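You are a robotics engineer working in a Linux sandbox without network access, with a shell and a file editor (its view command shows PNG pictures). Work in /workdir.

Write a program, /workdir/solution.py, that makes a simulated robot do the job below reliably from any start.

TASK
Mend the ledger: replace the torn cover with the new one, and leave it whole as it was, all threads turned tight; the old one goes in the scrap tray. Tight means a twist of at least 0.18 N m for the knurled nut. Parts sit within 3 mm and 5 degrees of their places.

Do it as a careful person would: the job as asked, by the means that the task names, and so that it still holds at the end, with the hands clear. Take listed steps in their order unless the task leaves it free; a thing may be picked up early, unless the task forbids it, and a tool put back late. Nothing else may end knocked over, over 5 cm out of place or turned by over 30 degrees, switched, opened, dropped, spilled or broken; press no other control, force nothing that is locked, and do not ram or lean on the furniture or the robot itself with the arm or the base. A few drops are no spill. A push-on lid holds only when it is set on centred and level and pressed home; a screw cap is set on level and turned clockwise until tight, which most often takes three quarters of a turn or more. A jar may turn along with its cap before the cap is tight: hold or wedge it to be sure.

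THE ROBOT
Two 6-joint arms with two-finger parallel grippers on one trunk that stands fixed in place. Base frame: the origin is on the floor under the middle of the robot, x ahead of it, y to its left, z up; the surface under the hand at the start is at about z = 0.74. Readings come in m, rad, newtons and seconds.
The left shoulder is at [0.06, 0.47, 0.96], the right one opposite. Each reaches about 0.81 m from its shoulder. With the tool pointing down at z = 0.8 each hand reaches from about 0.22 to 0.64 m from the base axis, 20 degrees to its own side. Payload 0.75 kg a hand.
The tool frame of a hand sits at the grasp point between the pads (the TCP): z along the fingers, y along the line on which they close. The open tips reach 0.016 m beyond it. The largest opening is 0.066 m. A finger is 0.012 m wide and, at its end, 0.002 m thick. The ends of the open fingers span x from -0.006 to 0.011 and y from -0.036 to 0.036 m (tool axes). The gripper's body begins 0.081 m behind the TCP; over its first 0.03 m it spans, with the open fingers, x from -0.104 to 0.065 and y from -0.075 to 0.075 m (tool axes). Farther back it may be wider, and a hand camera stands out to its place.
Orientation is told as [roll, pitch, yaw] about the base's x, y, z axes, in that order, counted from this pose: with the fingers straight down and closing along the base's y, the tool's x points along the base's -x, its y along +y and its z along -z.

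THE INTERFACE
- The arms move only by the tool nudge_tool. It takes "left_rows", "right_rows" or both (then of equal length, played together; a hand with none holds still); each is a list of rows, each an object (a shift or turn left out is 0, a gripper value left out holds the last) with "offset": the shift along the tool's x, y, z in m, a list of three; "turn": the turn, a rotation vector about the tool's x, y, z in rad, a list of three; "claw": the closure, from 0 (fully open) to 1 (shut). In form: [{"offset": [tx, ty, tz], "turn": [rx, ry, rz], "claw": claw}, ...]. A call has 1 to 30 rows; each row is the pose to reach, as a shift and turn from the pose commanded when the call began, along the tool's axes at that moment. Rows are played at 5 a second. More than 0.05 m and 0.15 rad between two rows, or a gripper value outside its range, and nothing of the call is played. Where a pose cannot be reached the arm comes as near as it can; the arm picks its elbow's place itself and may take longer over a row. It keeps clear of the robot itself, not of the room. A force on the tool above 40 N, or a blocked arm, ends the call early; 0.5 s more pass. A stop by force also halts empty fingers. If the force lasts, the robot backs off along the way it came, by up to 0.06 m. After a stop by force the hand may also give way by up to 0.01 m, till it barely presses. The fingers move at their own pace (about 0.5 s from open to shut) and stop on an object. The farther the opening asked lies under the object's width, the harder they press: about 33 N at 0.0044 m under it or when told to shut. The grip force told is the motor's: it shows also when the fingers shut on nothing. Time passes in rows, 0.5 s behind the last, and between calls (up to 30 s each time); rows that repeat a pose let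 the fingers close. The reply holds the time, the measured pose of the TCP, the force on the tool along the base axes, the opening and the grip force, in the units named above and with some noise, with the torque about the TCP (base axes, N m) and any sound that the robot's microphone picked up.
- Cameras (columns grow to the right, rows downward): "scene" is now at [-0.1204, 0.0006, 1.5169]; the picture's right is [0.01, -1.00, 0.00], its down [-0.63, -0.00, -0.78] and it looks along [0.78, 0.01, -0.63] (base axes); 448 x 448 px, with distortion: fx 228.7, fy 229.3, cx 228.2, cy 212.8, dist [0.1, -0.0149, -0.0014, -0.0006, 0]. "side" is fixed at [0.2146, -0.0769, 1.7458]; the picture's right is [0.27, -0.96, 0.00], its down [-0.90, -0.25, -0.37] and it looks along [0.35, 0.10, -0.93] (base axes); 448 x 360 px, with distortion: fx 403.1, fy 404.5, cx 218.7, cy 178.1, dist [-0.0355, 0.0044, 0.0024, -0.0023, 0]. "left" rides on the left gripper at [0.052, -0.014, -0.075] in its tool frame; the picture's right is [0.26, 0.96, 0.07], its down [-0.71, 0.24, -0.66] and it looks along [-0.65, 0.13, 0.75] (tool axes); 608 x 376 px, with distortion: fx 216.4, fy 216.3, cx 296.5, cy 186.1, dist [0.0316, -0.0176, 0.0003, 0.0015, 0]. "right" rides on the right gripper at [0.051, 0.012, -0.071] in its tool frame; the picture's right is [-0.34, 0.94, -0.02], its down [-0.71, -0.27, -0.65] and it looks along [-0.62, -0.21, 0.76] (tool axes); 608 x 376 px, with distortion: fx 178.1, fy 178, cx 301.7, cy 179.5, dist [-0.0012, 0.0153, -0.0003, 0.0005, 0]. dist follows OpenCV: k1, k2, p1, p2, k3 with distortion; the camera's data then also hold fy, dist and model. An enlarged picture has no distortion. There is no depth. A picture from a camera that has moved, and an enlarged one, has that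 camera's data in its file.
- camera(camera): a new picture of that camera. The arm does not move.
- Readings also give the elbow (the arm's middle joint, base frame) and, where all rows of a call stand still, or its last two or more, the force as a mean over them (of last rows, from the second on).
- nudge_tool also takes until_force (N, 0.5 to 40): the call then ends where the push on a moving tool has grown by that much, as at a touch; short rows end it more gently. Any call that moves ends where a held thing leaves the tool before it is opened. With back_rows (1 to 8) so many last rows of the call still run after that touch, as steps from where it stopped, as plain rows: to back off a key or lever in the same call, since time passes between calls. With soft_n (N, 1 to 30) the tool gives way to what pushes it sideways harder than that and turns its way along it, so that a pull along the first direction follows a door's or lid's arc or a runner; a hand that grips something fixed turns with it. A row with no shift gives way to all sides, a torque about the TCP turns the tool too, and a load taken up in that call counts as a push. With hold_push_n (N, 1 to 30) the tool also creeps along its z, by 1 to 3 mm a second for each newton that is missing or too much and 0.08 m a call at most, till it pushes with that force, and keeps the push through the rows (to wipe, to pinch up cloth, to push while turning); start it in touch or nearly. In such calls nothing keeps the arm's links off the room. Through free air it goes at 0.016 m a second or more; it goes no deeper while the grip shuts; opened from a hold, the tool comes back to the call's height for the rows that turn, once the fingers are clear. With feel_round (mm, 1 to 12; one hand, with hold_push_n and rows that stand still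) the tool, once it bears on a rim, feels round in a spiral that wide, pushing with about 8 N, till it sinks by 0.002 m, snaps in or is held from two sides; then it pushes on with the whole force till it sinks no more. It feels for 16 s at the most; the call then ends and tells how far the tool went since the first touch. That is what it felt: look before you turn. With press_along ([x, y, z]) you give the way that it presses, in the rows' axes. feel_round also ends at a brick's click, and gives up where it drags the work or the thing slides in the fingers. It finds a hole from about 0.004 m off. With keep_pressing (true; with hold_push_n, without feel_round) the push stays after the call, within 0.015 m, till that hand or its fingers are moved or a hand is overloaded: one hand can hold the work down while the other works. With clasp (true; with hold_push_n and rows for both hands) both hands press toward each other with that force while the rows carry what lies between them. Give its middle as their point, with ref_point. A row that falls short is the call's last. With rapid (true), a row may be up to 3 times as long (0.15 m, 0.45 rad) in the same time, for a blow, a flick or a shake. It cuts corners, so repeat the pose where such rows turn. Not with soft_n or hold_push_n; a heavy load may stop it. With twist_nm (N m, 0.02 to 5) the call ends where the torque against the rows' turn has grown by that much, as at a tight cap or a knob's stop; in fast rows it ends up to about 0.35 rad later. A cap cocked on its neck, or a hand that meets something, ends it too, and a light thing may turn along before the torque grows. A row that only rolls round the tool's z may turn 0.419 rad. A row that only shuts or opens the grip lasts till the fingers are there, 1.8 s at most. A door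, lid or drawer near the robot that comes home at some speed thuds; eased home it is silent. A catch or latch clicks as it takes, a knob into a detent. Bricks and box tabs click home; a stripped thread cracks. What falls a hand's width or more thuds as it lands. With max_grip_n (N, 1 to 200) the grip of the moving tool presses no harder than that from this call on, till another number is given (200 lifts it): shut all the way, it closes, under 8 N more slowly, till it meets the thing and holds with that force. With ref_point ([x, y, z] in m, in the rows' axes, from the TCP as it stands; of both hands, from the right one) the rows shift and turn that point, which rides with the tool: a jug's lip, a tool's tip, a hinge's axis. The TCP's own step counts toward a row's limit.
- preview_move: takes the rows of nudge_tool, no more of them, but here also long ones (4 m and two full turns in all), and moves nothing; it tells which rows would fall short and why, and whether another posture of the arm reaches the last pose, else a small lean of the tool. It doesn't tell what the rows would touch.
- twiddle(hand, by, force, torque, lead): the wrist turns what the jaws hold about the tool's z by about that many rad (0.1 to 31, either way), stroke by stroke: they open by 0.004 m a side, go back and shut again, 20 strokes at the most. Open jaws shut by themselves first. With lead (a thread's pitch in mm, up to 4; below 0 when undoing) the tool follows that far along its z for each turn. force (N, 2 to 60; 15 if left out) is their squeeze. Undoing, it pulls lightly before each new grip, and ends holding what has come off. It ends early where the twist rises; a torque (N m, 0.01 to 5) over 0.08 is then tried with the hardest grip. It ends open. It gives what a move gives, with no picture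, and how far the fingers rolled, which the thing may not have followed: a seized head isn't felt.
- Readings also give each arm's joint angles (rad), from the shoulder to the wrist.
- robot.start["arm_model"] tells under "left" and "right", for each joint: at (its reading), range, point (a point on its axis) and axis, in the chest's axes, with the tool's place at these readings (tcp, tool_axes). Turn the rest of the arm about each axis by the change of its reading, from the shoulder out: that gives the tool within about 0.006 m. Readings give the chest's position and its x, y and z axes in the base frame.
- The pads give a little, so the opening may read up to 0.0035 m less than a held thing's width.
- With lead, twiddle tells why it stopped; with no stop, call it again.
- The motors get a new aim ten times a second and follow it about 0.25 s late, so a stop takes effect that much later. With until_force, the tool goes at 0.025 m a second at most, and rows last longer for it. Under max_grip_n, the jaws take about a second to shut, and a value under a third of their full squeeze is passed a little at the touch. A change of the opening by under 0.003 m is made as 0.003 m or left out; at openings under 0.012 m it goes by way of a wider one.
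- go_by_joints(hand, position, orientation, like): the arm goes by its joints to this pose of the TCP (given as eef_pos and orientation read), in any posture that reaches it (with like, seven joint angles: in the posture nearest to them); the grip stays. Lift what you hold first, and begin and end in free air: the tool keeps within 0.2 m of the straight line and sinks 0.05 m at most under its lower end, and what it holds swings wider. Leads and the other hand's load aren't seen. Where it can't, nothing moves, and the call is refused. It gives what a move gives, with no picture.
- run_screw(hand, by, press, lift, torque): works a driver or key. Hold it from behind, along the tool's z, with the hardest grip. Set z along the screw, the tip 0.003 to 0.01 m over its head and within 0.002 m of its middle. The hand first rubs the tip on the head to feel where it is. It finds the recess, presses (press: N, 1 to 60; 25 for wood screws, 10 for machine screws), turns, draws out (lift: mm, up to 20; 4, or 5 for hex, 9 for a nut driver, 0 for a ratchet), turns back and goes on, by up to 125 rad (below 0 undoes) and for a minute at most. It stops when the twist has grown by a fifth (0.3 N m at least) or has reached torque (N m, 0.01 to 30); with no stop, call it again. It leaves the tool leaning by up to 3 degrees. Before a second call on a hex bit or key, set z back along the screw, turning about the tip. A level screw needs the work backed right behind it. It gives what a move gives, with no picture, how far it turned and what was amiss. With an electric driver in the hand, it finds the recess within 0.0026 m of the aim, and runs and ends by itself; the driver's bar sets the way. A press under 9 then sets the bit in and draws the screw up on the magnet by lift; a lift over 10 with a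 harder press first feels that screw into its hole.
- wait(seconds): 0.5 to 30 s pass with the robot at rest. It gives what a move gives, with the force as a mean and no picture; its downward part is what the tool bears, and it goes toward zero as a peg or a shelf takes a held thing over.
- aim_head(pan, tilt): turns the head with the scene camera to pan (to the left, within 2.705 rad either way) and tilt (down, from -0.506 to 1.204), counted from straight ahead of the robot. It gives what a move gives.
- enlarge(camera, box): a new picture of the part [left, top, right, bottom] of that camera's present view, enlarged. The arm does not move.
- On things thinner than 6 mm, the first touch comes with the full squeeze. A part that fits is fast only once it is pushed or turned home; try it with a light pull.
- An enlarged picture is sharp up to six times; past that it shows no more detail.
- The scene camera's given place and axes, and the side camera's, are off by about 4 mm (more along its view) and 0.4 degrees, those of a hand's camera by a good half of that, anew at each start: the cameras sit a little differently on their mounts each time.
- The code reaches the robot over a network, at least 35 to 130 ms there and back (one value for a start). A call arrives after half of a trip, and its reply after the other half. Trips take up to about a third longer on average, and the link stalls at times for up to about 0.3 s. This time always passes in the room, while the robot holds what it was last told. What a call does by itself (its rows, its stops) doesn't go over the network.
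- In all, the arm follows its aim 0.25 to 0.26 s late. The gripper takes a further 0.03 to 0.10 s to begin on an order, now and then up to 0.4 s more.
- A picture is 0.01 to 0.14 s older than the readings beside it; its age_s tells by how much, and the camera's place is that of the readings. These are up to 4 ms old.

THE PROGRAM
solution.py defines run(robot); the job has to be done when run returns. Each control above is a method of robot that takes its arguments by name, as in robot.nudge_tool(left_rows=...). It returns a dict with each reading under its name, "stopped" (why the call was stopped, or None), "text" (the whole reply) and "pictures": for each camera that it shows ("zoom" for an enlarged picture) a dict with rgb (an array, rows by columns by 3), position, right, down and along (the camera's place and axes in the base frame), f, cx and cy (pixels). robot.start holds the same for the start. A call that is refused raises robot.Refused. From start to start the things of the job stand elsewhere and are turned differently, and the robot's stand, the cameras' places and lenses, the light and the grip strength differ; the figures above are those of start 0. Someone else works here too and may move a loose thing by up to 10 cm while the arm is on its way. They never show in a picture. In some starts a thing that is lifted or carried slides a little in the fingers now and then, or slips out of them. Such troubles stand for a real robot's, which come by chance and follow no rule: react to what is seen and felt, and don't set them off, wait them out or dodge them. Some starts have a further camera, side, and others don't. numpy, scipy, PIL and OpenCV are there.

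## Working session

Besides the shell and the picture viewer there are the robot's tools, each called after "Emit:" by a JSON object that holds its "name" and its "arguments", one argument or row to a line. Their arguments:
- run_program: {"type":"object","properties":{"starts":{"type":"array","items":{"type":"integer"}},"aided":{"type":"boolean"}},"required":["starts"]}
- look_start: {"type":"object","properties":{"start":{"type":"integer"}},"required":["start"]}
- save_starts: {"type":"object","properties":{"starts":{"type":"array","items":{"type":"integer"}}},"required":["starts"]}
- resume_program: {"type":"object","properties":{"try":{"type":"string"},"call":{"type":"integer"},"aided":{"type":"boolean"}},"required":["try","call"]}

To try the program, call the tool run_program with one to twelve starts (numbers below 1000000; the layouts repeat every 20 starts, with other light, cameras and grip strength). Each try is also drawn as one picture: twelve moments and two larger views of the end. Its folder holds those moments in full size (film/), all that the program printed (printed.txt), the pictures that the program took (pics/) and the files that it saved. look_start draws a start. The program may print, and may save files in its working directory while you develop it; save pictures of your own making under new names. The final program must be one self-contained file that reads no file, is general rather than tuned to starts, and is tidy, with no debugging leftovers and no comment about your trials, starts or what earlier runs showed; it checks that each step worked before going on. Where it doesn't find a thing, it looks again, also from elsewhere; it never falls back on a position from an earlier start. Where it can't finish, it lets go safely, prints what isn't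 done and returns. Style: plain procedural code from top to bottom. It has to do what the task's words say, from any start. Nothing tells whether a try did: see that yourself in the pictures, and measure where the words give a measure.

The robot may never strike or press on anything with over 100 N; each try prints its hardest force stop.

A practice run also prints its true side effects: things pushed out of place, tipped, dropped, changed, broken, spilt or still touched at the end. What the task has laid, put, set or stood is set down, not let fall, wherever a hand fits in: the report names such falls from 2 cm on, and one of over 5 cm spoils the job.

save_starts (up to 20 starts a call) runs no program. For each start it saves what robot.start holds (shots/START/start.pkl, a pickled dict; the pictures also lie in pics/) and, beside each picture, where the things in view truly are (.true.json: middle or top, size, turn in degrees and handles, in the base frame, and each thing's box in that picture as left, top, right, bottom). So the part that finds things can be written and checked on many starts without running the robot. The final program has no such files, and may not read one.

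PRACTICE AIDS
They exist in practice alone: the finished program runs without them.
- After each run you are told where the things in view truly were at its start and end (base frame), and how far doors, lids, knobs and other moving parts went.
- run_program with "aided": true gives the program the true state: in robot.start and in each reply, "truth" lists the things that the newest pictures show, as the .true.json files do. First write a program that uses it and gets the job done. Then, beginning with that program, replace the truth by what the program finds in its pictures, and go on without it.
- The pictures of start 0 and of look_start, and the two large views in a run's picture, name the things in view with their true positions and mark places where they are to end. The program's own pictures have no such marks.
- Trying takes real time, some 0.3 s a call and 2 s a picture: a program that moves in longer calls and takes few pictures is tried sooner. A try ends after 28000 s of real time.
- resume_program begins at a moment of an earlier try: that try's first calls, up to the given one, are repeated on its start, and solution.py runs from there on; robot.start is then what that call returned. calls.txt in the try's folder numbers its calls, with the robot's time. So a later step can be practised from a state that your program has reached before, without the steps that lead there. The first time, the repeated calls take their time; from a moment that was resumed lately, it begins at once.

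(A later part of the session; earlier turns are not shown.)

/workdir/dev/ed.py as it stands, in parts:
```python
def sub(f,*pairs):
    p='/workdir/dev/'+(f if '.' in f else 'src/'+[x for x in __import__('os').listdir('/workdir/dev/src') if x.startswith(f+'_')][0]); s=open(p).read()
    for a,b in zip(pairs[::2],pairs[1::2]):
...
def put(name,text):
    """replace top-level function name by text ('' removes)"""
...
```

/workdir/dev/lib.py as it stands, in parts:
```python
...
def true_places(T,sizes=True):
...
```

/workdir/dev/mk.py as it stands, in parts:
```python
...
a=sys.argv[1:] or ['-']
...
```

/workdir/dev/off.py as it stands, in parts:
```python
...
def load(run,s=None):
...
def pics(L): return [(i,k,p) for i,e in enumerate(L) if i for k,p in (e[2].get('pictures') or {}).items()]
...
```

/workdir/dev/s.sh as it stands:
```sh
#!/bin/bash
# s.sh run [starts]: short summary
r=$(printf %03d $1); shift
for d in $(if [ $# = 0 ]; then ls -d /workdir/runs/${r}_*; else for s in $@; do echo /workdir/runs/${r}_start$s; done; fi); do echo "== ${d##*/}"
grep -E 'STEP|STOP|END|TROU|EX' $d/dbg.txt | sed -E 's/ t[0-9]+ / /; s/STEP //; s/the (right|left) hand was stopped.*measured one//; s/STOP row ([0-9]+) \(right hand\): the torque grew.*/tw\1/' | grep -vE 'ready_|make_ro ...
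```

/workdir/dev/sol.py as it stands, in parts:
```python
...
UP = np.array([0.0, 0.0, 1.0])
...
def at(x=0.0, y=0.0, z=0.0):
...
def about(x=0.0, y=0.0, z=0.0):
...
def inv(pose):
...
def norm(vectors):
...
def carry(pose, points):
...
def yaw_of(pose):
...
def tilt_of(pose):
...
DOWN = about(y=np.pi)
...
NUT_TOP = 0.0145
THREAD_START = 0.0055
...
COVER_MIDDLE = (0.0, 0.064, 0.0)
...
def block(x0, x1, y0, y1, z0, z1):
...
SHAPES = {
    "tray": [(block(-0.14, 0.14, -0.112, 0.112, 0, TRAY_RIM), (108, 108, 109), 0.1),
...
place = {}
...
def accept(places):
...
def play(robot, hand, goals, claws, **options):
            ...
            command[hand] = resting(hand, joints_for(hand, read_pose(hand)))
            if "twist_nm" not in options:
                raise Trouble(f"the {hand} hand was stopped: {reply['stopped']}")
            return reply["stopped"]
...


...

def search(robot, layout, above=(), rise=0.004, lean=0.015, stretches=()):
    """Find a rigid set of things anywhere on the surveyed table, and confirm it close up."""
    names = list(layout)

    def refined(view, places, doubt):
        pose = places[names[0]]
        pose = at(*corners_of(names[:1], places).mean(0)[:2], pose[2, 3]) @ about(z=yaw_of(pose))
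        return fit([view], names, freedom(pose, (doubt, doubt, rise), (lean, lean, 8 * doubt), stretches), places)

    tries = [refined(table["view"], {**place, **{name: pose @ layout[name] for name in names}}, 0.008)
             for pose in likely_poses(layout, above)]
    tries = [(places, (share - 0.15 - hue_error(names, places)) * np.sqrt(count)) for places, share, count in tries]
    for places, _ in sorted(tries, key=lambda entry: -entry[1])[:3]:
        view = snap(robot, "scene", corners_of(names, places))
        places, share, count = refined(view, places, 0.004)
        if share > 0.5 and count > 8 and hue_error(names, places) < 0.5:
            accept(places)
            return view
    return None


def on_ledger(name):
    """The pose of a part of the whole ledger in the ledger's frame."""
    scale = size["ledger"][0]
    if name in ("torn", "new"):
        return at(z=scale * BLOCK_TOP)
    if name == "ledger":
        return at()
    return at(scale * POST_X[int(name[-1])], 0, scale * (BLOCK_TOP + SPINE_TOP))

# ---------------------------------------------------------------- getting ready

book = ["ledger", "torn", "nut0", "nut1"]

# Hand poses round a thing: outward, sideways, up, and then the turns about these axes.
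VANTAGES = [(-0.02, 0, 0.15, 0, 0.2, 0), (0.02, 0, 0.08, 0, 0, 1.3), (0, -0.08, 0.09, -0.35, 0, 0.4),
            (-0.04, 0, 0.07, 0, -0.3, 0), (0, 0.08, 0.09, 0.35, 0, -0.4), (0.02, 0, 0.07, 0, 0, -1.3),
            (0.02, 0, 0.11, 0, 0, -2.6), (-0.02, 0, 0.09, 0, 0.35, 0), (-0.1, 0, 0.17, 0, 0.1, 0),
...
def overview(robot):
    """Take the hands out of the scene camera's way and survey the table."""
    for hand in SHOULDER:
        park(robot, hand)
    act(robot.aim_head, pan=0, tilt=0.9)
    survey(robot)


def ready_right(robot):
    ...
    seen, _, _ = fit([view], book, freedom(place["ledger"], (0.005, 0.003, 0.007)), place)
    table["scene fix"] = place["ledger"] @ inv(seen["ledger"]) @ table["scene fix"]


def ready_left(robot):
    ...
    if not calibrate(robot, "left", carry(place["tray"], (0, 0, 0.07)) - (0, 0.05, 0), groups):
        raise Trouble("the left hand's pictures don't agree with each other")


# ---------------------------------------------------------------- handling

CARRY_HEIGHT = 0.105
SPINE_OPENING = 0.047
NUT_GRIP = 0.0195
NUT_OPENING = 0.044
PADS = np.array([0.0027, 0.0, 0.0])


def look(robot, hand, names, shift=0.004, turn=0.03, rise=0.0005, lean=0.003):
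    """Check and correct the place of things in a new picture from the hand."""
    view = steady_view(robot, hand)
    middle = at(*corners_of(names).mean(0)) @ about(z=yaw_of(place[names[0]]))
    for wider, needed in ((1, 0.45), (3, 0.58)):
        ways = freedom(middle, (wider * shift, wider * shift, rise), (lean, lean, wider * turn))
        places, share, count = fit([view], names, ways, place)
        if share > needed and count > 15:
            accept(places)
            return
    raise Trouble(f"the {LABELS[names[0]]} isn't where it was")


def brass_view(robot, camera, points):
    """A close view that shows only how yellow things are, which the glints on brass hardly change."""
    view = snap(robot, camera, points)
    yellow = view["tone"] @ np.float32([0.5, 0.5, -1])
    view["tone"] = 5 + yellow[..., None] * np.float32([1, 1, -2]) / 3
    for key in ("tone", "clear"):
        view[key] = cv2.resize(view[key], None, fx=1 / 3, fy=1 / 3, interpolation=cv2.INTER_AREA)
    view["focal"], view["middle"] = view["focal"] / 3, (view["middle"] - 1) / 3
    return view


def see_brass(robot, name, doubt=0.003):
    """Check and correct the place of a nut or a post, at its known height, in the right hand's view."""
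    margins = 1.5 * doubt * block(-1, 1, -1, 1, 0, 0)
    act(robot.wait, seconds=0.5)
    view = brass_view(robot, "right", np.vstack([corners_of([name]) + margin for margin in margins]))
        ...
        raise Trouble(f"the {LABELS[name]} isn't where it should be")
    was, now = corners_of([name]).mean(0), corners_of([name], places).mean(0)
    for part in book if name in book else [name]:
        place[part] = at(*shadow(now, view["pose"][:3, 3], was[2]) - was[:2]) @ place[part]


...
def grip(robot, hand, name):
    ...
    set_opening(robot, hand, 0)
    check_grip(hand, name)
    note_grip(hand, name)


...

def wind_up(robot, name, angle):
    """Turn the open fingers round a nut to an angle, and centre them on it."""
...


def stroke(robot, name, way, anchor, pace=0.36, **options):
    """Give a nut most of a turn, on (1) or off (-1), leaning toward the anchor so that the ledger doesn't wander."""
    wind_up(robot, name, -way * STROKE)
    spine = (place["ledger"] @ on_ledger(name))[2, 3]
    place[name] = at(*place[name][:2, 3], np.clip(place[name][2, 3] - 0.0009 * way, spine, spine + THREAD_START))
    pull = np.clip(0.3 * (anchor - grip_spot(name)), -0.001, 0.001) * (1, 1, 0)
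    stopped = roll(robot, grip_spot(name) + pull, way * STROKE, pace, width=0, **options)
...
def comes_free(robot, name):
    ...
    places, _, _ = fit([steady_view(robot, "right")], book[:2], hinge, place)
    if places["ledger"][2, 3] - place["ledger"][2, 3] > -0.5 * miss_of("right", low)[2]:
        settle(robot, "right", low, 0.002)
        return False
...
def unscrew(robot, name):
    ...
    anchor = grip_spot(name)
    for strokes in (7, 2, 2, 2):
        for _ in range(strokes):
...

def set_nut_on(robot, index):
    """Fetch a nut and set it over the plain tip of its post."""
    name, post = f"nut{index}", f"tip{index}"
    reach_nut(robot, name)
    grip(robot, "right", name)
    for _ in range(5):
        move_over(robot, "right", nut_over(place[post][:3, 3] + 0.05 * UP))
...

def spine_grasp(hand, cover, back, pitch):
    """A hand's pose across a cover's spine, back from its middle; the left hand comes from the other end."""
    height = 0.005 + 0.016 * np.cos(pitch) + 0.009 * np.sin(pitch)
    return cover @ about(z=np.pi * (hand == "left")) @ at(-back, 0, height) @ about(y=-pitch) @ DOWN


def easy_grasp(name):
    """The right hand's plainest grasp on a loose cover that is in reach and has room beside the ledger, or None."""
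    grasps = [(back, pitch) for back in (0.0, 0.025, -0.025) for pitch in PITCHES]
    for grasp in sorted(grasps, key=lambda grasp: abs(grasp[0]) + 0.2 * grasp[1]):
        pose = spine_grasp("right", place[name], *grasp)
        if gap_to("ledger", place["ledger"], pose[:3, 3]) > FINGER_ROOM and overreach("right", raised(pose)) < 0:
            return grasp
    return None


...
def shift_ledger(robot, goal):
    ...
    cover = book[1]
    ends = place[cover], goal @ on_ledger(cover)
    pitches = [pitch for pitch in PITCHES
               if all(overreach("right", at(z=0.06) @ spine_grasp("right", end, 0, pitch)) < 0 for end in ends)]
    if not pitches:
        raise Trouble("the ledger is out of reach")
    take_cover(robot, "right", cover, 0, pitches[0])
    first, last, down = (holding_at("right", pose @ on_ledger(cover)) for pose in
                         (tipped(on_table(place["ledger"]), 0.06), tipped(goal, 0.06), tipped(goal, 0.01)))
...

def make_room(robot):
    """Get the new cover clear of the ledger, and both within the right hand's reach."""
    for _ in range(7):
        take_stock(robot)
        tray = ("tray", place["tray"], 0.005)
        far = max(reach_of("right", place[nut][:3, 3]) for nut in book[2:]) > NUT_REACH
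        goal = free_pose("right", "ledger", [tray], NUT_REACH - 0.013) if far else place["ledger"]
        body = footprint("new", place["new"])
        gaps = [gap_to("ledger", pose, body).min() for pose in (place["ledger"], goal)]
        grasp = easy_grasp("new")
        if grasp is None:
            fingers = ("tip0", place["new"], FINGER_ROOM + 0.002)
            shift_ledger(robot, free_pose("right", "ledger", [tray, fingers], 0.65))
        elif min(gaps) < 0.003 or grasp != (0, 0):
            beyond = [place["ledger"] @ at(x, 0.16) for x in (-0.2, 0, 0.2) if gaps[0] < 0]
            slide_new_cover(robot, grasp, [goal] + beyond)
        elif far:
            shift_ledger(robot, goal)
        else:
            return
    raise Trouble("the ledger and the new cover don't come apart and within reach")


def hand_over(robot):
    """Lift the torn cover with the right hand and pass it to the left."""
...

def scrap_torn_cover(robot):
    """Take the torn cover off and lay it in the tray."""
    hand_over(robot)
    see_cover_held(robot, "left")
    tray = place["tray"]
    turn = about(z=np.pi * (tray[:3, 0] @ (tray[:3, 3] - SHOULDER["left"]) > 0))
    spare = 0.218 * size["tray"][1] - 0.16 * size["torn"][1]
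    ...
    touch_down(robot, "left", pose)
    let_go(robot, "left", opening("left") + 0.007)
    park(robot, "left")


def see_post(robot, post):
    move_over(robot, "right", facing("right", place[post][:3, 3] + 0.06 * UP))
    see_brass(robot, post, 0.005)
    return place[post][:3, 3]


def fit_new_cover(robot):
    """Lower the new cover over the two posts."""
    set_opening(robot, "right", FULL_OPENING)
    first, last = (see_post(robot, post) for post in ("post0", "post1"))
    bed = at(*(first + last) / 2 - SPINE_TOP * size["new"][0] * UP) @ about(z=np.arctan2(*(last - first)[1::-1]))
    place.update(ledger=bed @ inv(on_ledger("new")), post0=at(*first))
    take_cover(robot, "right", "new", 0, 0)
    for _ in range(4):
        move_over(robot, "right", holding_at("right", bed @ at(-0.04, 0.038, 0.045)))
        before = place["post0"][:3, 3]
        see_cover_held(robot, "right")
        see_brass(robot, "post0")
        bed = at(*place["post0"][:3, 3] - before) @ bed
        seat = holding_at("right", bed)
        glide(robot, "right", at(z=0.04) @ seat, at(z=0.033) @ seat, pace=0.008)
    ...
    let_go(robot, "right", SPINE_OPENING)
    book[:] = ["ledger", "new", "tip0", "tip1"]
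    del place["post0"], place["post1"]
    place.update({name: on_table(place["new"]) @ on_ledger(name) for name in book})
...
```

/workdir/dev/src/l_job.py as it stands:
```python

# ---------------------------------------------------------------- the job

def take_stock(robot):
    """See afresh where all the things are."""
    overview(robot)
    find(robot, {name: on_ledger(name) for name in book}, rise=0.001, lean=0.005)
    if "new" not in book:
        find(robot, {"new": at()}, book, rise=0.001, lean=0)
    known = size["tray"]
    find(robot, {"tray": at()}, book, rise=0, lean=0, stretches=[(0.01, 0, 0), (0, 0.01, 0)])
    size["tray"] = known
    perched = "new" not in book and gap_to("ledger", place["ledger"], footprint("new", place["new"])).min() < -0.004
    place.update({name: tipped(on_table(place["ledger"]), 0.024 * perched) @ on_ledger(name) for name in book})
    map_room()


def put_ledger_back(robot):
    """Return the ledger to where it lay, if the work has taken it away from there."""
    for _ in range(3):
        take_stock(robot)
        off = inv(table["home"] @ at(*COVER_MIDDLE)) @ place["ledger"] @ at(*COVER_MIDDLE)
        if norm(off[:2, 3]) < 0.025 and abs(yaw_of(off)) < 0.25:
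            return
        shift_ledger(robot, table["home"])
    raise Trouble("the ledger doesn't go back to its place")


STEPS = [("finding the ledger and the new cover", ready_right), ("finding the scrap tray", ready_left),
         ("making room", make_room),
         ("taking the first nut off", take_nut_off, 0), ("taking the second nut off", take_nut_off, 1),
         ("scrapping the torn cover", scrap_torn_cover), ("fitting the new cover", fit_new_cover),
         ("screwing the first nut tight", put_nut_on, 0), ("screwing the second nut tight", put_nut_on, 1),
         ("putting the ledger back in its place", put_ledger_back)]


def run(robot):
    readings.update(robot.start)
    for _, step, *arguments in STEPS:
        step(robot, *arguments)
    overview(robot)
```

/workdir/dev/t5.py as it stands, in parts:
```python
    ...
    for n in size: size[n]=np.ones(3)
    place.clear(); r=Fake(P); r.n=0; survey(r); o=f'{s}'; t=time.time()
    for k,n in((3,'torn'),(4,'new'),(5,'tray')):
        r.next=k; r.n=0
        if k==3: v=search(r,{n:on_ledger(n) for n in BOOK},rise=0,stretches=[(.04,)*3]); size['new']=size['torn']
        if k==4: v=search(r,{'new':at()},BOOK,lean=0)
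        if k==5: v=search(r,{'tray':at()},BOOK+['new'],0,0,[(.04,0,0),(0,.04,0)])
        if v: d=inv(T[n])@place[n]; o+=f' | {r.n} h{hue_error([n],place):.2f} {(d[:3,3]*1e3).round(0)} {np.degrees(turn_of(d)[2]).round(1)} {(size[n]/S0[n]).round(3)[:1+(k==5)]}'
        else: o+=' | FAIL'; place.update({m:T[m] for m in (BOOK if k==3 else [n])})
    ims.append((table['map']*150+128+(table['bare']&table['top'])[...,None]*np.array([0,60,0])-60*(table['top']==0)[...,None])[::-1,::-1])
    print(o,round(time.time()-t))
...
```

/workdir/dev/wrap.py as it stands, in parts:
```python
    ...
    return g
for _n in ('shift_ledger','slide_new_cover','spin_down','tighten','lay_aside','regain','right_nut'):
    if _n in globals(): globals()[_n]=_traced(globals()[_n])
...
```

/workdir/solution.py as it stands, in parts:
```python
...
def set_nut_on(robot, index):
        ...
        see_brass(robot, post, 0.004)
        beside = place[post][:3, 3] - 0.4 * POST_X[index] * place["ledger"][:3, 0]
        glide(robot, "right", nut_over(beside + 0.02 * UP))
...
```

```bash
cd /workdir/dev; cat > /tmp/p.py <<'E'
import sys; sys.path.insert(0,'/workdir/dev')
from ed import *
put('search','''
def search(robot, layout, above=(), rise=0.004, lean=0.015, stretches=()):
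    """Find a rigid set of things anywhere on the surveyed table, and confirm it close up."""
    names, known = list(layout), place.get(next(iter(layout)))

    def refined(view, pose, doubt, yaw=0.0):
        places = {name: pose @ inv(layout[names[0]]) @ layout[name] for name in names}
        middle = at(*corners_of(names[:1], places)[:8].mean(0)[:2], pose[2, 3]) @ about(z=yaw_of(pose))
        places = {name: middle @ about(z=yaw) @ inv(middle) @ places[name] for name in names}
        sight = np.eye(4)
        sight[:3, 2] = view["pose"][:3, 3] - middle[:3, 3]
        ways = freedom(middle, (doubt, doubt, 0), (lean, lean, 8 * doubt), stretches) + freedom(sight, (0, 0, rise))
        places, share, count = fit([view], names, ways, {**place, **places})
        hue = hue_error(names, places)
        turned = known is not None and known[:3, 0] @ places[names[0]][:3, 0] < -0.2
        return {"merit": (share - 0.2 - hue) * np.sqrt(count) - 10 * turned, "places": places, "view": view,
                "share": share * (count > 8 and hue < 0.5 and not turned), "pose": places[names[0]]}

    def candidates():
        if known is not None:
            yield at(*known[:2, 3], table["height"]) @ about(z=yaw_of(known)) @ layout[names[0]]
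        poses = likely_poses(layout, above)
        tries = [refined(table["view"], pose, doubt) for doubt, most in ((0.008, 20), (0.004, 6)) for pose in poses[:most]]
        yield from (entry["pose"] for entry in sorted(tries, key=lambda entry: -entry["merit"])[:3])

    best = {"merit": -np.inf, "share": 0}
    for pose in candidates():
        view = snap(robot, "scene", carry(pose, block(-0.135, 0.135, -0.11, 0.11, 0, 0.05) + SHAPES[names[0]][0][0].mean(0)))
        best = max([best] + [refined(view, pose, doubt, yaw) for doubt in (0.002, 0.005) for yaw in (0, np.pi)],
                   key=lambda entry: entry["merit"])
        if best["share"] > 0.72:
            break
    if best["share"] < 0.52:
        return None
    accept(best["places"])
    return best["view"]
''')
sub('e','''            if "twist_nm" not in options:
''','''            if "torque" not in reply["stopped"]:
''')
sub('g','''    for hand in SHOULDER:
        park(robot, hand)
''','''    for hand in SHOULDER:
        if hand not in held:
            park(robot, hand)
''','Take the hands out','Take the empty hands out',
'''    overview(robot)
    view = find(''','''    place.clear()
    size.update({name: np.ones(3) for name in size})
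    overview(robot)
    view = find(''','''@ table["scene fix"]
''','''@ table["scene fix"]
    return True
''','''the left hand's pictures don't agree with each other")
''','''the left hand's pictures don't agree with each other")
    return True


def find_ledger(robot):
    find(robot, {name: on_ledger(name) for name in book}, rise=0.001, lean=0.01)
    place.update({name: on_table(place["ledger"]) @ on_ledger(name) for name in book})


def find_tray(robot):
    known = size["tray"]
    find(robot, {"tray": at()}, book, rise=0, lean=0, stretches=[(0.01, 0, 0), (0, 0.01, 0)])
    size["tray"] = known


def find_cover(robot, name):
    """Find a loose cover, whatever it lies on; tells whether that is the bare table."""
    find(robot, {name: at(z=0.02)}, rise=0.02, lean=0.06)
    flat = place[name][2, 3] < table["height"] + 0.012 and tilt_of(place[name]) < 0.06
    if flat:
        place[name] = on_table(place[name])
    return flat


def support_of(point, eye):
    """The height of the topmost thing on which a nut would lie that shows on this sight line."""
    height = table["height"]
    for name in {"ledger", "torn", "new"} & set(place):
        for corners, _, _ in SHAPES[name]:
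            corners = carry(place[name], corners * size[name])
            top = corners[:, 2].max()
            spot = shadow(point, eye, top + NUT_TOP / 2)
            if cv2.pointPolygonTest(cv2.convexHull(np.float32(corners[:, :2])), spot.tolist(), False) > 0:
                height = max(height, top)
    return height


def find_nut(robot, name):
    """Find a loose nut: the brass spot nearest to where it was last. It may have dropped back on its post."""
    eye, post = table["view"]["pose"][:3, 3], name.replace("nut", "tip")
    yellow = cv2.blur(table["map"] @ np.float32([0, 1, -1]), (3, 3))
    solid = cv2.morphologyEx(np.uint8(yellow > 0.55), cv2.MORPH_OPEN, np.ones((3, 3)))
    _, _, stats, cells = cv2.connectedComponentsWithStats(solid)
    points = [np.r_[MAP_CORNER + CELL * cell[::-1], table["height"]]
              for cell, stat in zip(cells, stats) if 15 < stat[cv2.CC_STAT_AREA] < 120]
    other = place["nut1" if name == "nut0" else "nut0"] @ at(z=NUT_TOP / 2)
    found = []
    for point in points:
        height = support_of(point, eye)
        if norm(shadow(point, eye, other[2, 3]) - other[:2, 3]) > 0.018:
            found.append(at(*shadow(point, eye, height + NUT_TOP / 2), height))
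    if not found:
        raise Trouble(f"can't find the {LABELS[name]}")
    place[name] = min(found, key=lambda pose: norm(pose[:2, 3] - place[name][:2, 3]))
    if post in book and norm(place[name][:2, 3] - place[post][:2, 3]) < 0.008:
        place[name] = place.pop(post) @ at(z=THREAD_START)
        book[book.index(post)] = name
''')
sub('h','''    was, now = corners_of([name]).mean(0), corners_of([name], places).mean(0)
''','''    rise = places[name][2, 3] - place[name][2, 3]
    if name.startswith("nut"):
        place[name] = at(z=rise - np.clip(rise, -0.0025, 0.0018)) @ place[name]
    was, now = corners_of([name]).mean(0), corners_of([name], places).mean(0)
''','''"""Check and correct the place of a nut or a post, at its known height, in the right hand's view."""''',
'''"""Check and correct the place of a nut or a post in the right hand's view; its height only if that is far off."""''')
put('check_grip','''
def has_grip(hand, name):
    width = (0.0258 if name.startswith("nut") else 0.0325) * size[name][0]
    return abs(opening(hand) - width) < 0.004


def check_grip(hand, name):
    if not has_grip(hand, name):
        raise Trouble(f"the fingers don't have the {LABELS[name]}")
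''')
sub('j','''    if places["ledger"][2, 3] - place["ledger"][2, 3] > -0.5 * miss_of("right", low)[2]:
''','''    if places["ledger"][2, 3] - place["ledger"][2, 3] > 0.006 or miss_of("right", low)[2] > -0.009:
''','(7, 2, 2, 2)','(8, 2, 2)')
put('take_nut_off','''
def take_nut_off(robot, name):
    """Undo a nut and lay it on the table, out of the way."""
    take_stock(robot)
    if name in book:
        unscrew(robot, name)
    elif min(gap_to(other, place[other], place[name][:3, 3]) for other in ("ledger", "new")) < 0.025:
        pick_nut(robot, name)
    else:
        return True
    lay_aside(robot, "right")
    return False
''')
sub('j','''def wind_up(''','''def pick_nut(robot, name):
    reach_nut(robot, name)
    grip(robot, "right", name)


def wind_up(''','''def set_nut_on(robot, index):''','def set_nut_on(robot, name):','''    name, post = f"nut{index}", f"tip{index}"
    reach_nut(robot, name)
    grip(robot, "right", name)
''','''    post = name.replace("nut", "tip")
    pick_nut(robot, name)
''')
put('put_nut_on','''
def put_nut_on(robot, name):
    """Spin a nut on with a light grip till it resists, and tighten it."""
    take_stock(robot)
    if name not in book:
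        set_nut_on(robot, name)
    reach_nut(robot, name)
    anchor = grip_spot(name)
    for _ in range(12):
        pace, twist = (0.36, 0.14) if thread_left(name) > 0.0012 else (0.2, 0.08)
        if stroke(robot, name, 1, anchor, pace, twist_nm=twist, max_grip_n=14):
            reach_nut(robot, name)
            if thread_left(name) < 0.003 and tighten(robot, name):
                return True
    raise Trouble(f"the {LABELS[name]} doesn't get tight")
''')
sub('j','''    spine = (place["ledger"] @ on_ledger(name))[2, 3]
    place[name] = at(*place[name][:2, 3], np.clip(place[name][2, 3] - 0.0009 * way, spine, spine + THREAD_START))
''','''    place[name] = at(z=np.clip(-0.0009 * way, -thread_left(name), THREAD_START - thread_left(name))) @ place[name]
''','def stroke(','''def thread_left(name):
    return place[name][2, 3] - (place["ledger"] @ on_ledger(name))[2, 3]


def stroke(''')
put('spine_grasp','''
def spine_grasp(hand, cover, back, pitch):
    """A hand's pose across a cover's spine, shifted and leaning back toward the end nearer to its shoulder."""
    turn = np.pi * (cover[:2, 0] @ (cover[:2, 3] - SHOULDER[hand][:2]) < 0)
    height = 0.005 + 0.016 * np.cos(pitch) + 0.009 * np.sin(pitch)
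    return cover @ about(z=turn) @ at(-back, 0, height) @ about(y=-pitch) @ DOWN


def least_pitch(hand, name, *poses):
    """The least lean at which a hand reaches the middle of a cover's spine in all these poses."""
    for pitch in PITCHES:
        if all(overreach(hand, raised(spine_grasp(hand, pose, 0, pitch))) < 0 for pose in poses):
            return pitch
    raise Trouble(f"the {LABELS[name]} is out of reach")
''')
sub('k','''    ends = place[cover], goal @ on_ledger(cover)
    pitches = [pitch for pitch in PITCHES
               if all(overreach("right", at(z=0.06) @ spine_grasp("right", end, 0, pitch)) < 0 for end in ends)]
    if not pitches:
        raise Trouble("the ledger is out of reach")
    take_cover(robot, "right", cover, 0, pitches[0])
''','''    take_cover(robot, "right", cover, 0, least_pitch("right", "ledger", place[cover], goal @ on_ledger(cover)))
''')
put('make_room','''
def make_room(robot):
    """Get the new cover clear of the ledger, and both within the right hand's reach."""
    take_stock(robot)
    map_room()
    tray = ("tray", place["tray"], 0.005)
    far = max(reach_of("right", place[nut][:3, 3]) for nut in book[2:]) > NUT_REACH
    goal = free_pose("right", "ledger", [tray], NUT_REACH - 0.013) if far else place["ledger"]
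    body = footprint("new", place["new"])
    gaps = [gap_to("ledger", pose, body).min() for pose in (place["ledger"], goal)]
    grasp = easy_grasp("new")
    if grasp is None:
        fingers = ("tip0", place["new"], FINGER_ROOM + 0.002)
        shift_ledger(robot, free_pose("right", "ledger", [tray, fingers], 0.65))
    elif min(gaps) < 0.003 or grasp != (0, 0):
        beyond = [place["ledger"] @ at(x, 0.16) for x in (-0.2, 0, 0.2) if gaps[0] < 0]
        slide_new_cover(robot, grasp, [goal] + beyond)
    elif far:
        shift_ledger(robot, goal)
    else:
        return True
    return False
''')
put('hand_over','''
def lift_cover(robot, hand, name, back, pitch):
    """Take a cover however it lies, lift it straight up and level it."""
    take_cover(robot, hand, name, back, pitch, rise=0.004, lean=0.02)
    glide(robot, hand, at(z=0.04) @ hand_pose(hand), pace=0.005)
    see_cover_held(robot, hand)
    glide(robot, hand, holding_at(hand, at(z=0.085) @ on_table(place[name])), pace=0.008)
    see_cover_held(robot, hand)


def hand_over(robot):
    """Pass the torn cover from the right hand to the left."""
    way = np.sign(-held["right"][1][0, 0])
    meeting = at(0.48, 0, table["height"] + 0.09) @ about(z=way * np.pi / 2)
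    move_over(robot, "right", holding_at("right", meeting))
    see_cover_held(robot, "right")
    take_cover(robot, "left", "torn", 0.075, 0.5, rise=0.004, lean=0.02)
    let_go(robot, "right", SPINE_OPENING)
    glide(robot, "right", hand_pose("right") @ at(z=-0.07))
    park(robot, "right")
''')
sub('k','''def scrap_torn_cover(robot):
    """Take the torn cover off and lay it in the tray."""
    hand_over(robot)
''','''def lay_in_tray(robot):
    """Lay the torn cover from the left hand on the tray's floor, with room for a finger beside the spine."""
''','''(tray[:3, 0] @ (tray[:3, 3] - SHOULDER["left"]) > 0))''','''(held["left"][1][0, 0] * tray[:3, 0] @ (tray[:3, 3] - SHOULDER["left"]) > 0))''',
'''opening("left") + 0.007)
    park(robot, "left")
''','''opening("left") + 0.007)


def scrap_torn_cover(robot):
    """Take the torn cover off and lay it in the tray."""
    if "torn" in book:
        book[:] = ["ledger", "post0", "post1"]
        place.update(post0=place.pop("tip0"), post1=place.pop("tip1"))
    overview(robot)
    find_tray(robot)
    if not held:
        find_cover(robot, "torn")
        corners = footprint("torn", place["torn"])
        if gap_to("tray", place["tray"], corners).max() < 0.008 and corners[:, 2].max() < table["height"] + 0.025:
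            return True
        if overreach("right", raised(spine_grasp("right", place["torn"], 0.06, 0.5))) < 0:
            lift_cover(robot, "right", "torn", 0.06, 0.5)
        else:
            lift_cover(robot, "left", "torn", 0.04, least_pitch("left", "torn", place["torn"]))
    if "right" in held:
        hand_over(robot)
    lay_in_tray(robot)
    return False
''','''def fit_new_cover(robot):
    """Lower the new cover over the two posts."""
''','''def lower_new_cover(robot):
    """Lower the new cover over the two posts."""
''','''take_cover(robot, "right", "new", 0, 0)''','''take_cover(robot, "right", "new", 0, least_pitch("right", "new", place["new"], bed))''',
'''    book[:] = ["ledger", "new", "tip0", "tip1"]
''','''

def fit_new_cover(robot):
    """Put the new cover on the ledger; if it lies on something, lay it on the table first."""
    overview(robot)
    if not find_cover(robot, "new"):
        lift_cover(robot, "right", "new", 0, least_pitch("right", "new", place["new"]))
        lay_aside(robot, "right")
        return False
    find_ledger(robot)
    lower_new_cover(robot)
    book[:] = ["ledger", "new", "tip0", "tip1"]
''','''@ on_ledger(name) for name in book})''','''@ on_ledger(name) for name in book})
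    return True''')
open('/workdir/dev/src/l_job.py','w').write('''

# ---------------------------------------------------------------- the job

def take_stock(robot):
    """See afresh where the ledger, the tray and the parts that wait on the table are."""
    overview(robot)
    find_ledger(robot)
    find_tray(robot)
    if "new" not in book:
        find(robot, {"new": at()}, book, rise=0.001, lean=0)
        if gap_to("ledger", place["ledger"], footprint("new", place["new"])).min() < -0.004:
            place.update({name: tipped(place["ledger"], 0.024) @ on_ledger(name) for name in book})
    for name in ("nut0", "nut1"):
        if name not in book:
            find_nut(robot, name)


def put_ledger_back(robot):
    """Return the ledger to where it lay, if the work has taken it away from there."""
    take_stock(robot)
    off = inv(table["home"] @ at(*COVER_MIDDLE)) @ place["ledger"] @ at(*COVER_MIDDLE)
    if norm(off[:2, 3]) < 0.025 and abs(yaw_of(off)) < 0.25:
        return True
    shift_ledger(robot, table["home"])
    return False


# Each step looks first, acts if need be, and tells whether its part of the job is done.
STEPS = [("finding the ledger and the new cover", ready_right), ("finding the scrap tray", ready_left),
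         ("making room", make_room),
         ("taking the first nut off", take_nut_off, "nut0"), ("taking the second nut off", take_nut_off, "nut1"),
         ("scrapping the torn cover", scrap_torn_cover), ("fitting the new cover", fit_new_cover),
         ("screwing the first nut tight", put_nut_on, "nut0"), ("screwing the second nut tight", put_nut_on, "nut1"),
         ("putting the ledger back in its place", put_ledger_back)]


def regain(robot, keep=None):
    """After a mishap, lay down what is still held, except for one thing, and draw the empty hands back."""
    for hand in SHOULDER:
        if hand in held and has_grip(hand, held[hand][0]):
            withdraw(robot, hand)
            travel(robot, hand, hand_pose(hand))
            if held[hand][0] == keep:
                continue
            lay_aside(robot, hand)
        let_go(robot, hand, SPINE_OPENING)
        if hand_pose(hand)[2, 3] < table["height"] + 0.15:
            glide(robot, hand, hand_pose(hand) @ at(z=-0.04), pace=0.01)


def attempt(robot, step, *arguments):
    try:
        return step(robot, *arguments)
    except (Trouble, robot.Refused) as trouble:
        print(f"Setback: {trouble}")
        return None


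def run(robot):
    readings.update(robot.start)
    for number, (_, step, *arguments) in enumerate(STEPS):
        for _ in range(7):
            done = attempt(robot, step, *arguments)
            if done:
                break
            if done is None:
                attempt(robot, regain, "torn")
        else:
            print("Not done: " + ", ".join(label for label, *_ in STEPS[number:]))
            break
    attempt(robot, regain)
    held.clear()
    attempt(robot, regain)
''')
sub('wrap.py',"('shift_ledger','slide_new_cover','spin_down','tighten','lay_aside','regain','right_nut')","('shift_ledger','slide_new_cover','tighten','tip_nut')")
E
python /tmp/p.py; sed -i "s/^BOOK=.*/BOOK=book/; s/((3,'torn')/((3,'torn')/" t5.py; cat >> t5.py <<'E'
E
sed -i 's/^    ims.append/    y=cv2.blur(table["map"]@np.float32([0,1,-1]),(3,3)); st=cv2.connectedComponentsWithStats(cv2.morphologyEx(np.uint8(y>.55),cv2.MORPH_OPEN,np.ones((3,3)))); o+=str([(int(a[4]),round(float(y[st[1]==k].max()),1)) for k,a in enumerate(st[2]) if k and table["top"][int(st[3][k][1]),int(st[3][k][0])]]); table["map"][st[1]>0]=(1,-1,1)\n    ims.append/; s/ {(size\[n\]\/S0\[n\]).round(3)\[:1+(k==5)\]}//; s/ h{hue_error(\[n\],place):.2f}//' t5.py; timeout 570 python t5.py 2>&1 | tail -25
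```

```text
0 | 1 [-7. 14. -0.] -0.4 | 3 [-4. 10. -9.] -0.4 | 1 [-13.  10.   1.] 0.1[(390, 0.7), (46, 0.9), (51, 0.9)] 7
1 | 3 [  1.   6. -10.] 0.2 | 1 [  7.   2. -14.] 0.4 | 1 [-5.  7. -8.] -0.3[(57, 1.0), (41, 0.6), (60, 1.0)] 8
2 | 1 [  7.  -0. -10.] -0.2 | 1 [ 10.   2. -14.] 0.3 | 1 [ 5.  5. -7.] 179.7[(12, 0.7), (9, 0.6)] 6
3 | 1 [10.  6. -5.] 0.2 | 1 [10.  4. -4.] 0.6 | 1 [ 1.  9. -1.] -179.7[(269, 0.7), (46, 0.9), (47, 0.9)] 7
4 | 1 [11.  5. -8.] -0.3 | 3 [ 9.  4. -5.] -0.2 | 1 [14.  4. -4.] 0.4[(29, 0.8), (43, 0.8)] 7
5 | 1 [-2. -5.  5.] -0.1 | 3 [-3. -5.  8.] 0.3 | 1 [-9. -6.  8.] -180.0[(18, 0.6), (21, 0.6)] 7
6 | 1 [14. -6. -7.] -0.0 | 1 [11. -6. -5.] -0.1 | 1 [10.  5. -7.] 0.7[(38, 0.9), (41, 0.9)] 7
7 | 1 [-14.  11.  11.] 0.1 | 1 [-5.  7. -0.] 1.2 | 1 [-25.   0.  10.] -179.9[(305, 0.6), (62, 1.0), (12, 0.7), (54, 1.0), (9, 0.7)] 7
8 | 1 [-9. -1.  8.] 0.4 | 1 [-10.   3.   7.] 0.4 | 1 [-18.  -6.  10.] 0.1[(27, 0.6), (47, 0.9), (48, 0.9)] 7
9 | 1 [4. 2. 5.] 0.7 | 1 [5. 0. 5.] 0.6 | 1 [-5. -2.  5.] 0.1[(48, 1.0), (49, 1.0), (112, 0.6), (9, 0.6), (75, 0.6), (25, 0.6)] 7
10 | 1 [ 2. -7.  2.] -0.4 | 3 [ 4. -8.  0.] -0.1 | 1 [ 6. -1.  4.] 179.7[(43, 0.9), (45, 1.0)] 7
11 | 1 [ 6. -1. -5.] -0.2 | 1 [ 6. -3. -4.] 0.6 | 1 [ 5. -2. -6.] -179.5[(314, 0.7), (57, 1.0), (57, 1.0), (642, 0.7)] 6
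12 | 3 [-2. -5.  1.] -0.4 | 1 [-2. -3. -1.] -0.3 | 1 [-2. -8.  0.] 0.3[(467, 0.7)] 7
13 | 1 [ 4. -5. -3.] -0.2 | 1 [ 4. -6. -2.] -0.2 | 1 [-1. -7. -3.] -179.7[(15, 0.6), (33, 0.6), (9, 0.7), (19, 0.7)] 8
14 | 1 [ 10.  -1. -12.] -0.3 | 1 [ 12.  -5. -15.] 0.4 | 1 [ 6. -1. -9.] -0.0[(22, 0.7), (25, 0.7)] 7
15 | 1 [5. 7. 8.] 0.6 | 1 [ 6.  3. 10.] 0.3 | 1 [2. 1. 9.] 0.3[(45, 0.9), (184, 0.6), (48, 0.9)] 7
16 | 1 [ 6.  7. -6.] 0.3 | 1 [ 12.   2. -11.] 0.3 | 1 [ 3.  8. -6.] 0.5[(39, 0.8), (42, 0.8), (63, 0.7)] 7
17 | 1 [ 9. -5.  3.] -0.6 | 1 [  5. -12.   3.] -0.3 | 1 [ 5. -9.  3.] 179.3[(195, 0.6), (42, 1.0), (50, 0.9)] 7
18 | 3 [-4.  1.  7.] 0.5 | 3 [-6.  1.  6.] -0.3 | 1 [-8. -2.  8.] -0.4[(9, 0.6)] 8
19 | 3 [-6.  5. -4.] 0.0 | 1 [  2.   7. -11.] 1.0 | 1 [-13.   2.  -4.] -179.9[(31, 0.8), (37, 0.8)] 9
22 | 1 [ 11. -10.  -9.] -0.3 | 1 [16. -5. -9.] 0.3 | 1 [ 4. -5. -7.] -0.1[(58, 1.1), (22, 0.6), (67, 1.0)] 6
25 | 1 [8. 9. 4.] 0.2 | 1 [ 2. 11. 11.] 0.4 | 1 [6. 7. 8.] -179.8[(44, 0.9), (52, 0.9)] 7
```

View /workdir/pics/a.png

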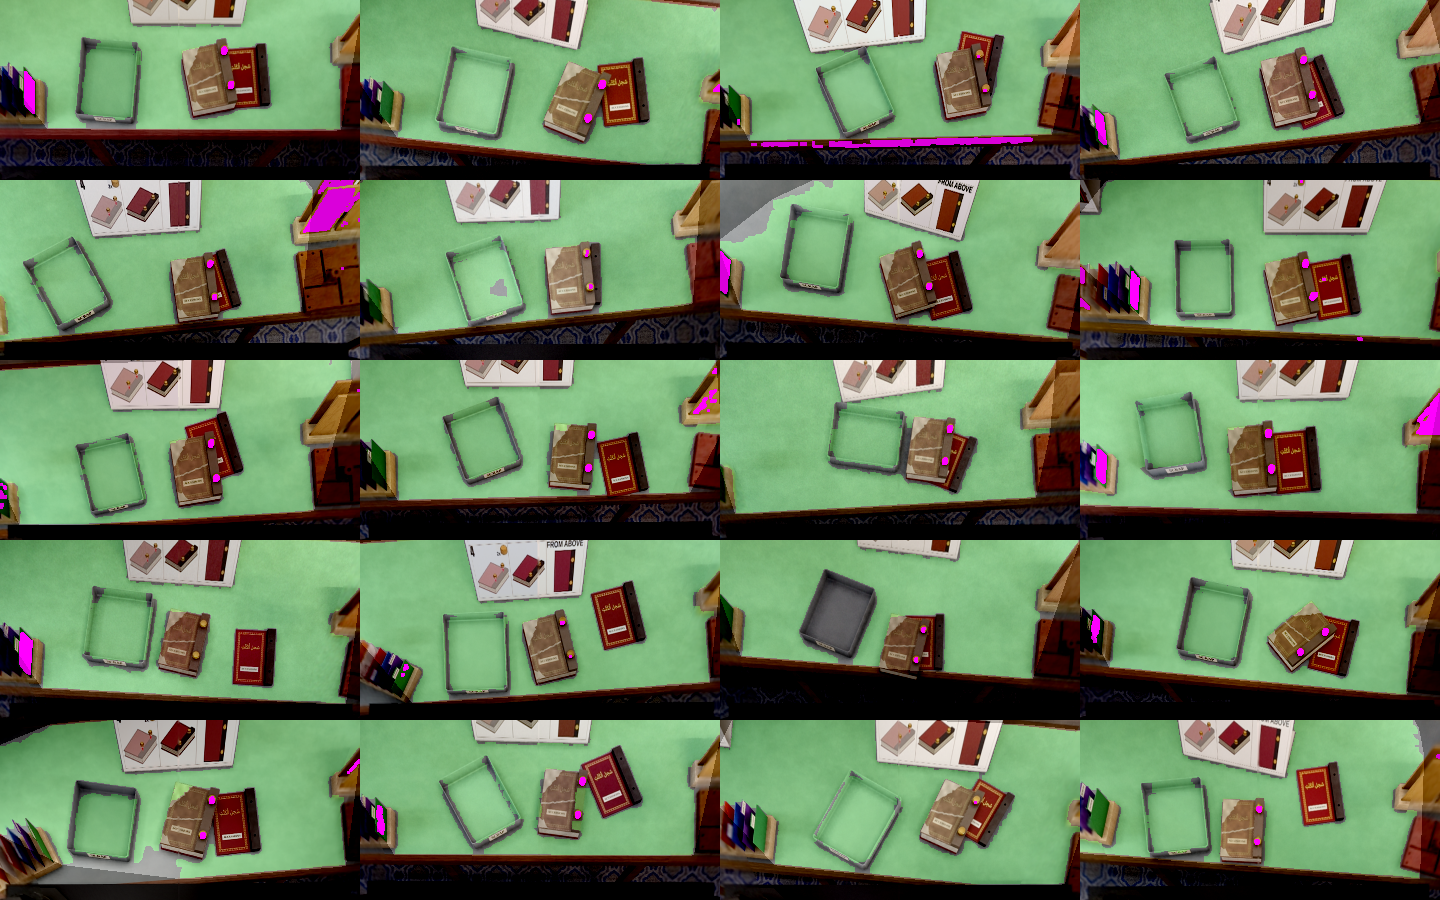

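```bash
cd /workdir/dev; cat > t9.py <<'E'
from lib import *
class Fake:
    def __init__(s,P): s.P=P; s.n=0
    def camera(s,camera): return {'pictures':{'scene':s.P[0][2]}}
    def enlarge(s,camera,box): s.n+=1; return {'pictures':{'zoom':s.P[s.n][2]}}
for s in list(range(20))+[22,25]:
    L=load(4 if s<10 else 9,s); P=pics(L); T=true_places(L[P[0][0]][2]['truth']); survey(Fake(P)); eye=table['view']['pose'][:3,3]
    o=str(s)
    for w in ([0,1,-1],[-.2,1.2,-1],[0,1.2,-1]):
        yellow=cv2.blur(table['map']@np.float32(w),(5,5))
        ring=np.sort([np.roll(yellow,np.rint(8*np.array([np.cos(a),np.sin(a)])).astype(int),(0,1)) for a in np.arange(16)*np.pi/8],0)[-3]
        sc=yellow-np.maximum(ring,0)
        pk=np.argwhere((sc==cv2.dilate(sc,np.ones((7,7))))&(sc>.02)&(table['top']>0)); xy=MAP_CORNER+CELL*pk; v=sc[tuple(pk.T)]
        d=np.array([norm(xy-shadow(T[n][:3,3]+.007*UP,eye,.74)) for n in('nut0','nut1')])
        o+=f' | {v[d[0]<.025].max():.2f} {v[d[1]<.025].max():.2f} x {v[(d.min(0)>.025)&(xy[:,1]>-.5)&(xy[:,1]<.3)&(xy[:,0]<.72)].max(initial=0):.2f}'
    print(o)
E
python t9.py
```

```text
0 | 0.64 0.66 x 0.26 | 0.63 0.65 x 0.24 | 0.73 0.74 x 0.28
1 | 0.67 0.64 x 0.18 | 0.65 0.63 x 0.20 | 0.73 0.72 x 0.20
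2 | 0.45 0.37 x 0.13 | 0.42 0.40 x 0.12 | 0.57 0.49 x 0.15
3 | 0.65 0.64 x 0.09 | 0.65 0.64 x 0.06 | 0.76 0.76 x 0.09
4 | 0.53 0.53 x 0.15 | 0.51 0.53 x 0.13 | 0.63 0.64 x 0.19
5 | 0.45 0.44 x 0.05 | 0.44 0.43 x 0.04 | 0.55 0.53 x 0.06
6 | 0.61 0.67 x 0.16 | 0.61 0.66 x 0.20 | 0.68 0.72 x 0.18
7 | 0.64 0.70 x 0.23 | 0.70 0.72 x 0.27 | 0.77 0.82 x 0.30
8 | 0.69 0.71 x 0.15 | 0.70 0.72 x 0.08 | 0.83 0.83 x 0.11
9 | 0.75 0.78 x 0.21 | 0.74 0.77 x 0.24 | 0.86 0.87 x 0.26
10 | 0.70 0.72 x 0.14 | 0.69 0.71 x 0.13 | 0.82 0.84 x 0.17
11 | 0.62 0.69 x 0.25 | 0.66 0.69 x 0.28 | 0.77 0.85 x 0.33
12 | 0.40 0.40 x 0.24 | 0.41 0.41 x 0.15 | 0.50 0.47 x 0.17
13 | 0.48 0.49 x 0.20 | 0.45 0.47 x 0.23 | 0.52 0.53 x 0.26
14 | 0.48 0.48 x 0.06 | 0.46 0.47 x 0.05 | 0.56 0.54 x 0.08
15 | 0.54 0.57 x 0.21 | 0.54 0.56 x 0.23 | 0.59 0.62 x 0.22
16 | 0.56 0.55 x 0.17 | 0.56 0.54 x 0.17 | 0.66 0.65 x 0.22
17 | 0.81 0.76 x 0.16 | 0.79 0.75 x 0.17 | 0.90 0.86 x 0.21
18 | 0.33 0.35 x 0.14 | 0.32 0.34 x 0.15 | 0.42 0.43 x 0.18
19 | 0.46 0.48 x 0.22 | 0.46 0.47 x 0.25 | 0.56 0.56 x 0.28
22 | 0.74 0.60 x 0.10 | 0.74 0.65 x 0.08 | 0.88 0.74 x 0.10
25 | 0.74 0.74 x 0.10 | 0.72 0.72 x 0.10 | 0.83 0.82 x 0.09
```

```bash
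cd /workdir/dev; cat > /tmp/p.py <<'E'
import sys; sys.path.insert(0,'/workdir/dev')
from ed import *
put('find_nut','''
def brass_spots():
    """The nut-sized spots on the map that are yellower than what is round them, and by how much."""
    yellow = cv2.blur(table["map"] @ np.float32([0, 1.2, -1]), (5, 5))
    around = [np.roll(yellow, step, (0, 1)) for step in np.rint(drum(8, 0, 0)[::4, :2]).astype(int)]
    excess = yellow - np.maximum(np.sort(around, 0)[-3], 0)
    peaks = np.argwhere((excess == cv2.dilate(excess, np.ones((7, 7)))) & (excess > 0.25) & (table["top"] > 0))
    return [(np.r_[MAP_CORNER + CELL * cell, table["height"]], excess[tuple(cell)]) for cell in peaks]


def find_nut(robot, name):
    """Find a loose nut, most likely near where it was last. It may have dropped back on its post."""
    eye, post = table["view"]["pose"][:3, 3], name.replace("nut", "tip")
    other = place["nut1" if name == "nut0" else "nut0"] @ at(z=NUT_TOP / 2)
    found = []
    for point, excess in brass_spots():
        height = support_of(point, eye)
        spot = shadow(point, eye, height + NUT_TOP / 2)
        if norm(shadow(point, eye, other[2, 3]) - other[:2, 3]) > 0.018:
            found.append((np.log(excess) - 3 * norm(spot - place[name][:2, 3]), at(*spot, height)))
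    if not found:
        raise Trouble(f"can't find the {LABELS[name]}")
    place[name] = max(found, key=lambda entry: entry[0])[1]
    if post in book and norm(place[name][:2, 3] - place[post][:2, 3]) < 0.009:
        place[name] = place.pop(post) @ at(z=THREAD_START)
        book[book.index(post)] = name
''')
sub('j','0.4 * POST_X[index] * place["ledger"][:3, 0]','0.4 * on_ledger(post)[0, 3] * place["ledger"][:3, 0]')
E
python /tmp/p.py; python mk.py -; python -m pyflakes ../solution.py 2>&1 | head; cat > chk.py <<'E'
import ast,builtins,glob,symtable,re
src=''.join(open(f).read() for f in sorted(glob.glob('/workdir/dev/src/*.py')))
top=symtable.symtable(src,'s','exec'); G={s.get_name() for s in top.get_symbols() if s.is_assigned() or s.is_imported()}
def walk(t):
    for s in t.get_symbols():
        n=s.get_name()
        if s.is_global() and n not in G and not hasattr(builtins,n): print('undefined',n,'in',t.get_name())
    for c in t.get_children(): walk(c)
walk(top)
for n in G:
    if len(re.findall(r'\b'+n+r'\b',src))<2: print('unused',n)
for f in ast.walk(ast.parse(src)):
    if isinstance(f,ast.FunctionDef):
        st={n.id for n in ast.walk(f) if isinstance(n,ast.Name) and isinstance(n.ctx,ast.Store)}|{a.arg for a in f.args.args}
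        ld={n.id for n in ast.walk(f) if isinstance(n,ast.Name) and isinstance(n.ctx,ast.Load)}
        if st-ld-{'_'}: print('unused local',f.name,st-ld)
        if st&G: print('shadows',f.name,st&G)
print([i+1 for i,l in enumerate(src.splitlines()) if len(l)>120],len(src.splitlines()))
E
python chk.py
```

```text
python3.13: No module named pyflakes
shadows outlines {'name'}
shadows expected_edges {'run', 'name'}
shadows moved {'name'}
shadows accept {'name'}
shadows tool_pose {'hand'}
shadows wrist_from_shoulder {'hand'}
shadows joints_for {'hand'}
shadows true_pose {'hand'}
shadows read_joints {'hand'}
shadows read_pose {'roll', 'hand'}
shadows hand_pose {'hand'}
shadows opening {'hand'}
shadows camera_pose {'hand'}
shadows hand_view {'hand'}
shadows solve_flaws {'hand', 'name'}
shadows act {'name', 'hand', 'grip'}
shadows resting {'hand'}
shadows leverage {'hand'}
shadows travel {'hand'}
shadows play {'hand'}
shadows follow {'hand'}
shadows glide {'hand'}
shadows miss_of {'hand'}
shadows creep {'hand'}
shadows settle {'hand'}
shadows set_opening {'hand'}
shadows facing {'roll', 'hand'}
shadows withdraw {'hand'}
shadows park {'hand'}
shadows corners_of {'name'}
shadows likely_poses {'name'}
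shadows hue_error {'name'}
shadows search {'name'}
shadows on_ledger {'name'}
shadows reach_of {'hand'}
shadows overreach {'hand'}
shadows within_reach {'hand'}
shadows steady_view {'hand'}
shadows calibrate {'roll', 'name', 'hand'}
shadows overview {'hand'}
shadows ready_right {'name'}
shadows find_ledger {'name'}
shadows find_cover {'name'}
shadows support_of {'name'}
unused local find_nut {'robot'}
shadows find_nut {'name'}
shadows look {'hand'}
shadows see_brass {'name'}
shadows move_over {'hand'}
shadows note_grip {'hand', 'name'}
shadows grip {'hand', 'name'}
shadows has_grip {'name', 'hand'}
shadows check_grip {'hand', 'name'}
shadows let_go {'hand'}
shadows holding_at {'hand'}
shadows touch_down {'hand'}
shadows footprint {'name'}
shadows gap_to {'name'}
shadows free_pose {'hand', 'name'}
shadows neighbours {'name'}
shadows lay_aside {'hand', 'name'}
shadows grip_spot {'name'}
shadows reach_nut {'name'}
shadows pick_nut {'name'}
shadows wind_up {'name'}
shadows thread_left {'name'}
shadows stroke {'name'}
shadows comes_free {'name'}
shadows unscrew {'name'}
shadows take_nut_off {'name'}
shadows set_nut_on {'name'}
shadows tighten {'name'}
shadows put_nut_on {'name'}
shadows spine_grasp {'hand'}
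shadows least_pitch {'hand', 'name'}
shadows easy_grasp {'name'}
shadows take_cover {'hand', 'name'}
shadows see_cover_held {'hand', 'name'}
shadows lift_cover {'hand', 'name'}
shadows fit_new_cover {'name'}
shadows take_stock {'name'}
shadows regain {'hand'}
shadows misses {'name'}
shadows refined {'name'}
[786, 791] 1622
```

```bash
cd /workdir/dev; sed -i "s/if st&G: print('shadows',f.name,st&G)/if st\&G-{'name','hand'}: print('shadows',f.name,st\&G-{'name','hand'})/" chk.py; python - <<'E'
from ed import *
sub('g','def find_nut(robot, name)','def find_nut(name)'); sub('l','find_nut(robot, name)','find_nut(name)')
sub('s.sh',"grep -vE 'ready_|make_room$'","sed -E 's/^[0-9]+ (take_nut_off|put_nut_on|scrap|fit_new|put_ledger|tighten)[a-z_]*/\\1/; s/_nut//' | grep -vE 'ready_|make_room$'")
E
python mk.py -
```

```text
(no output)
```

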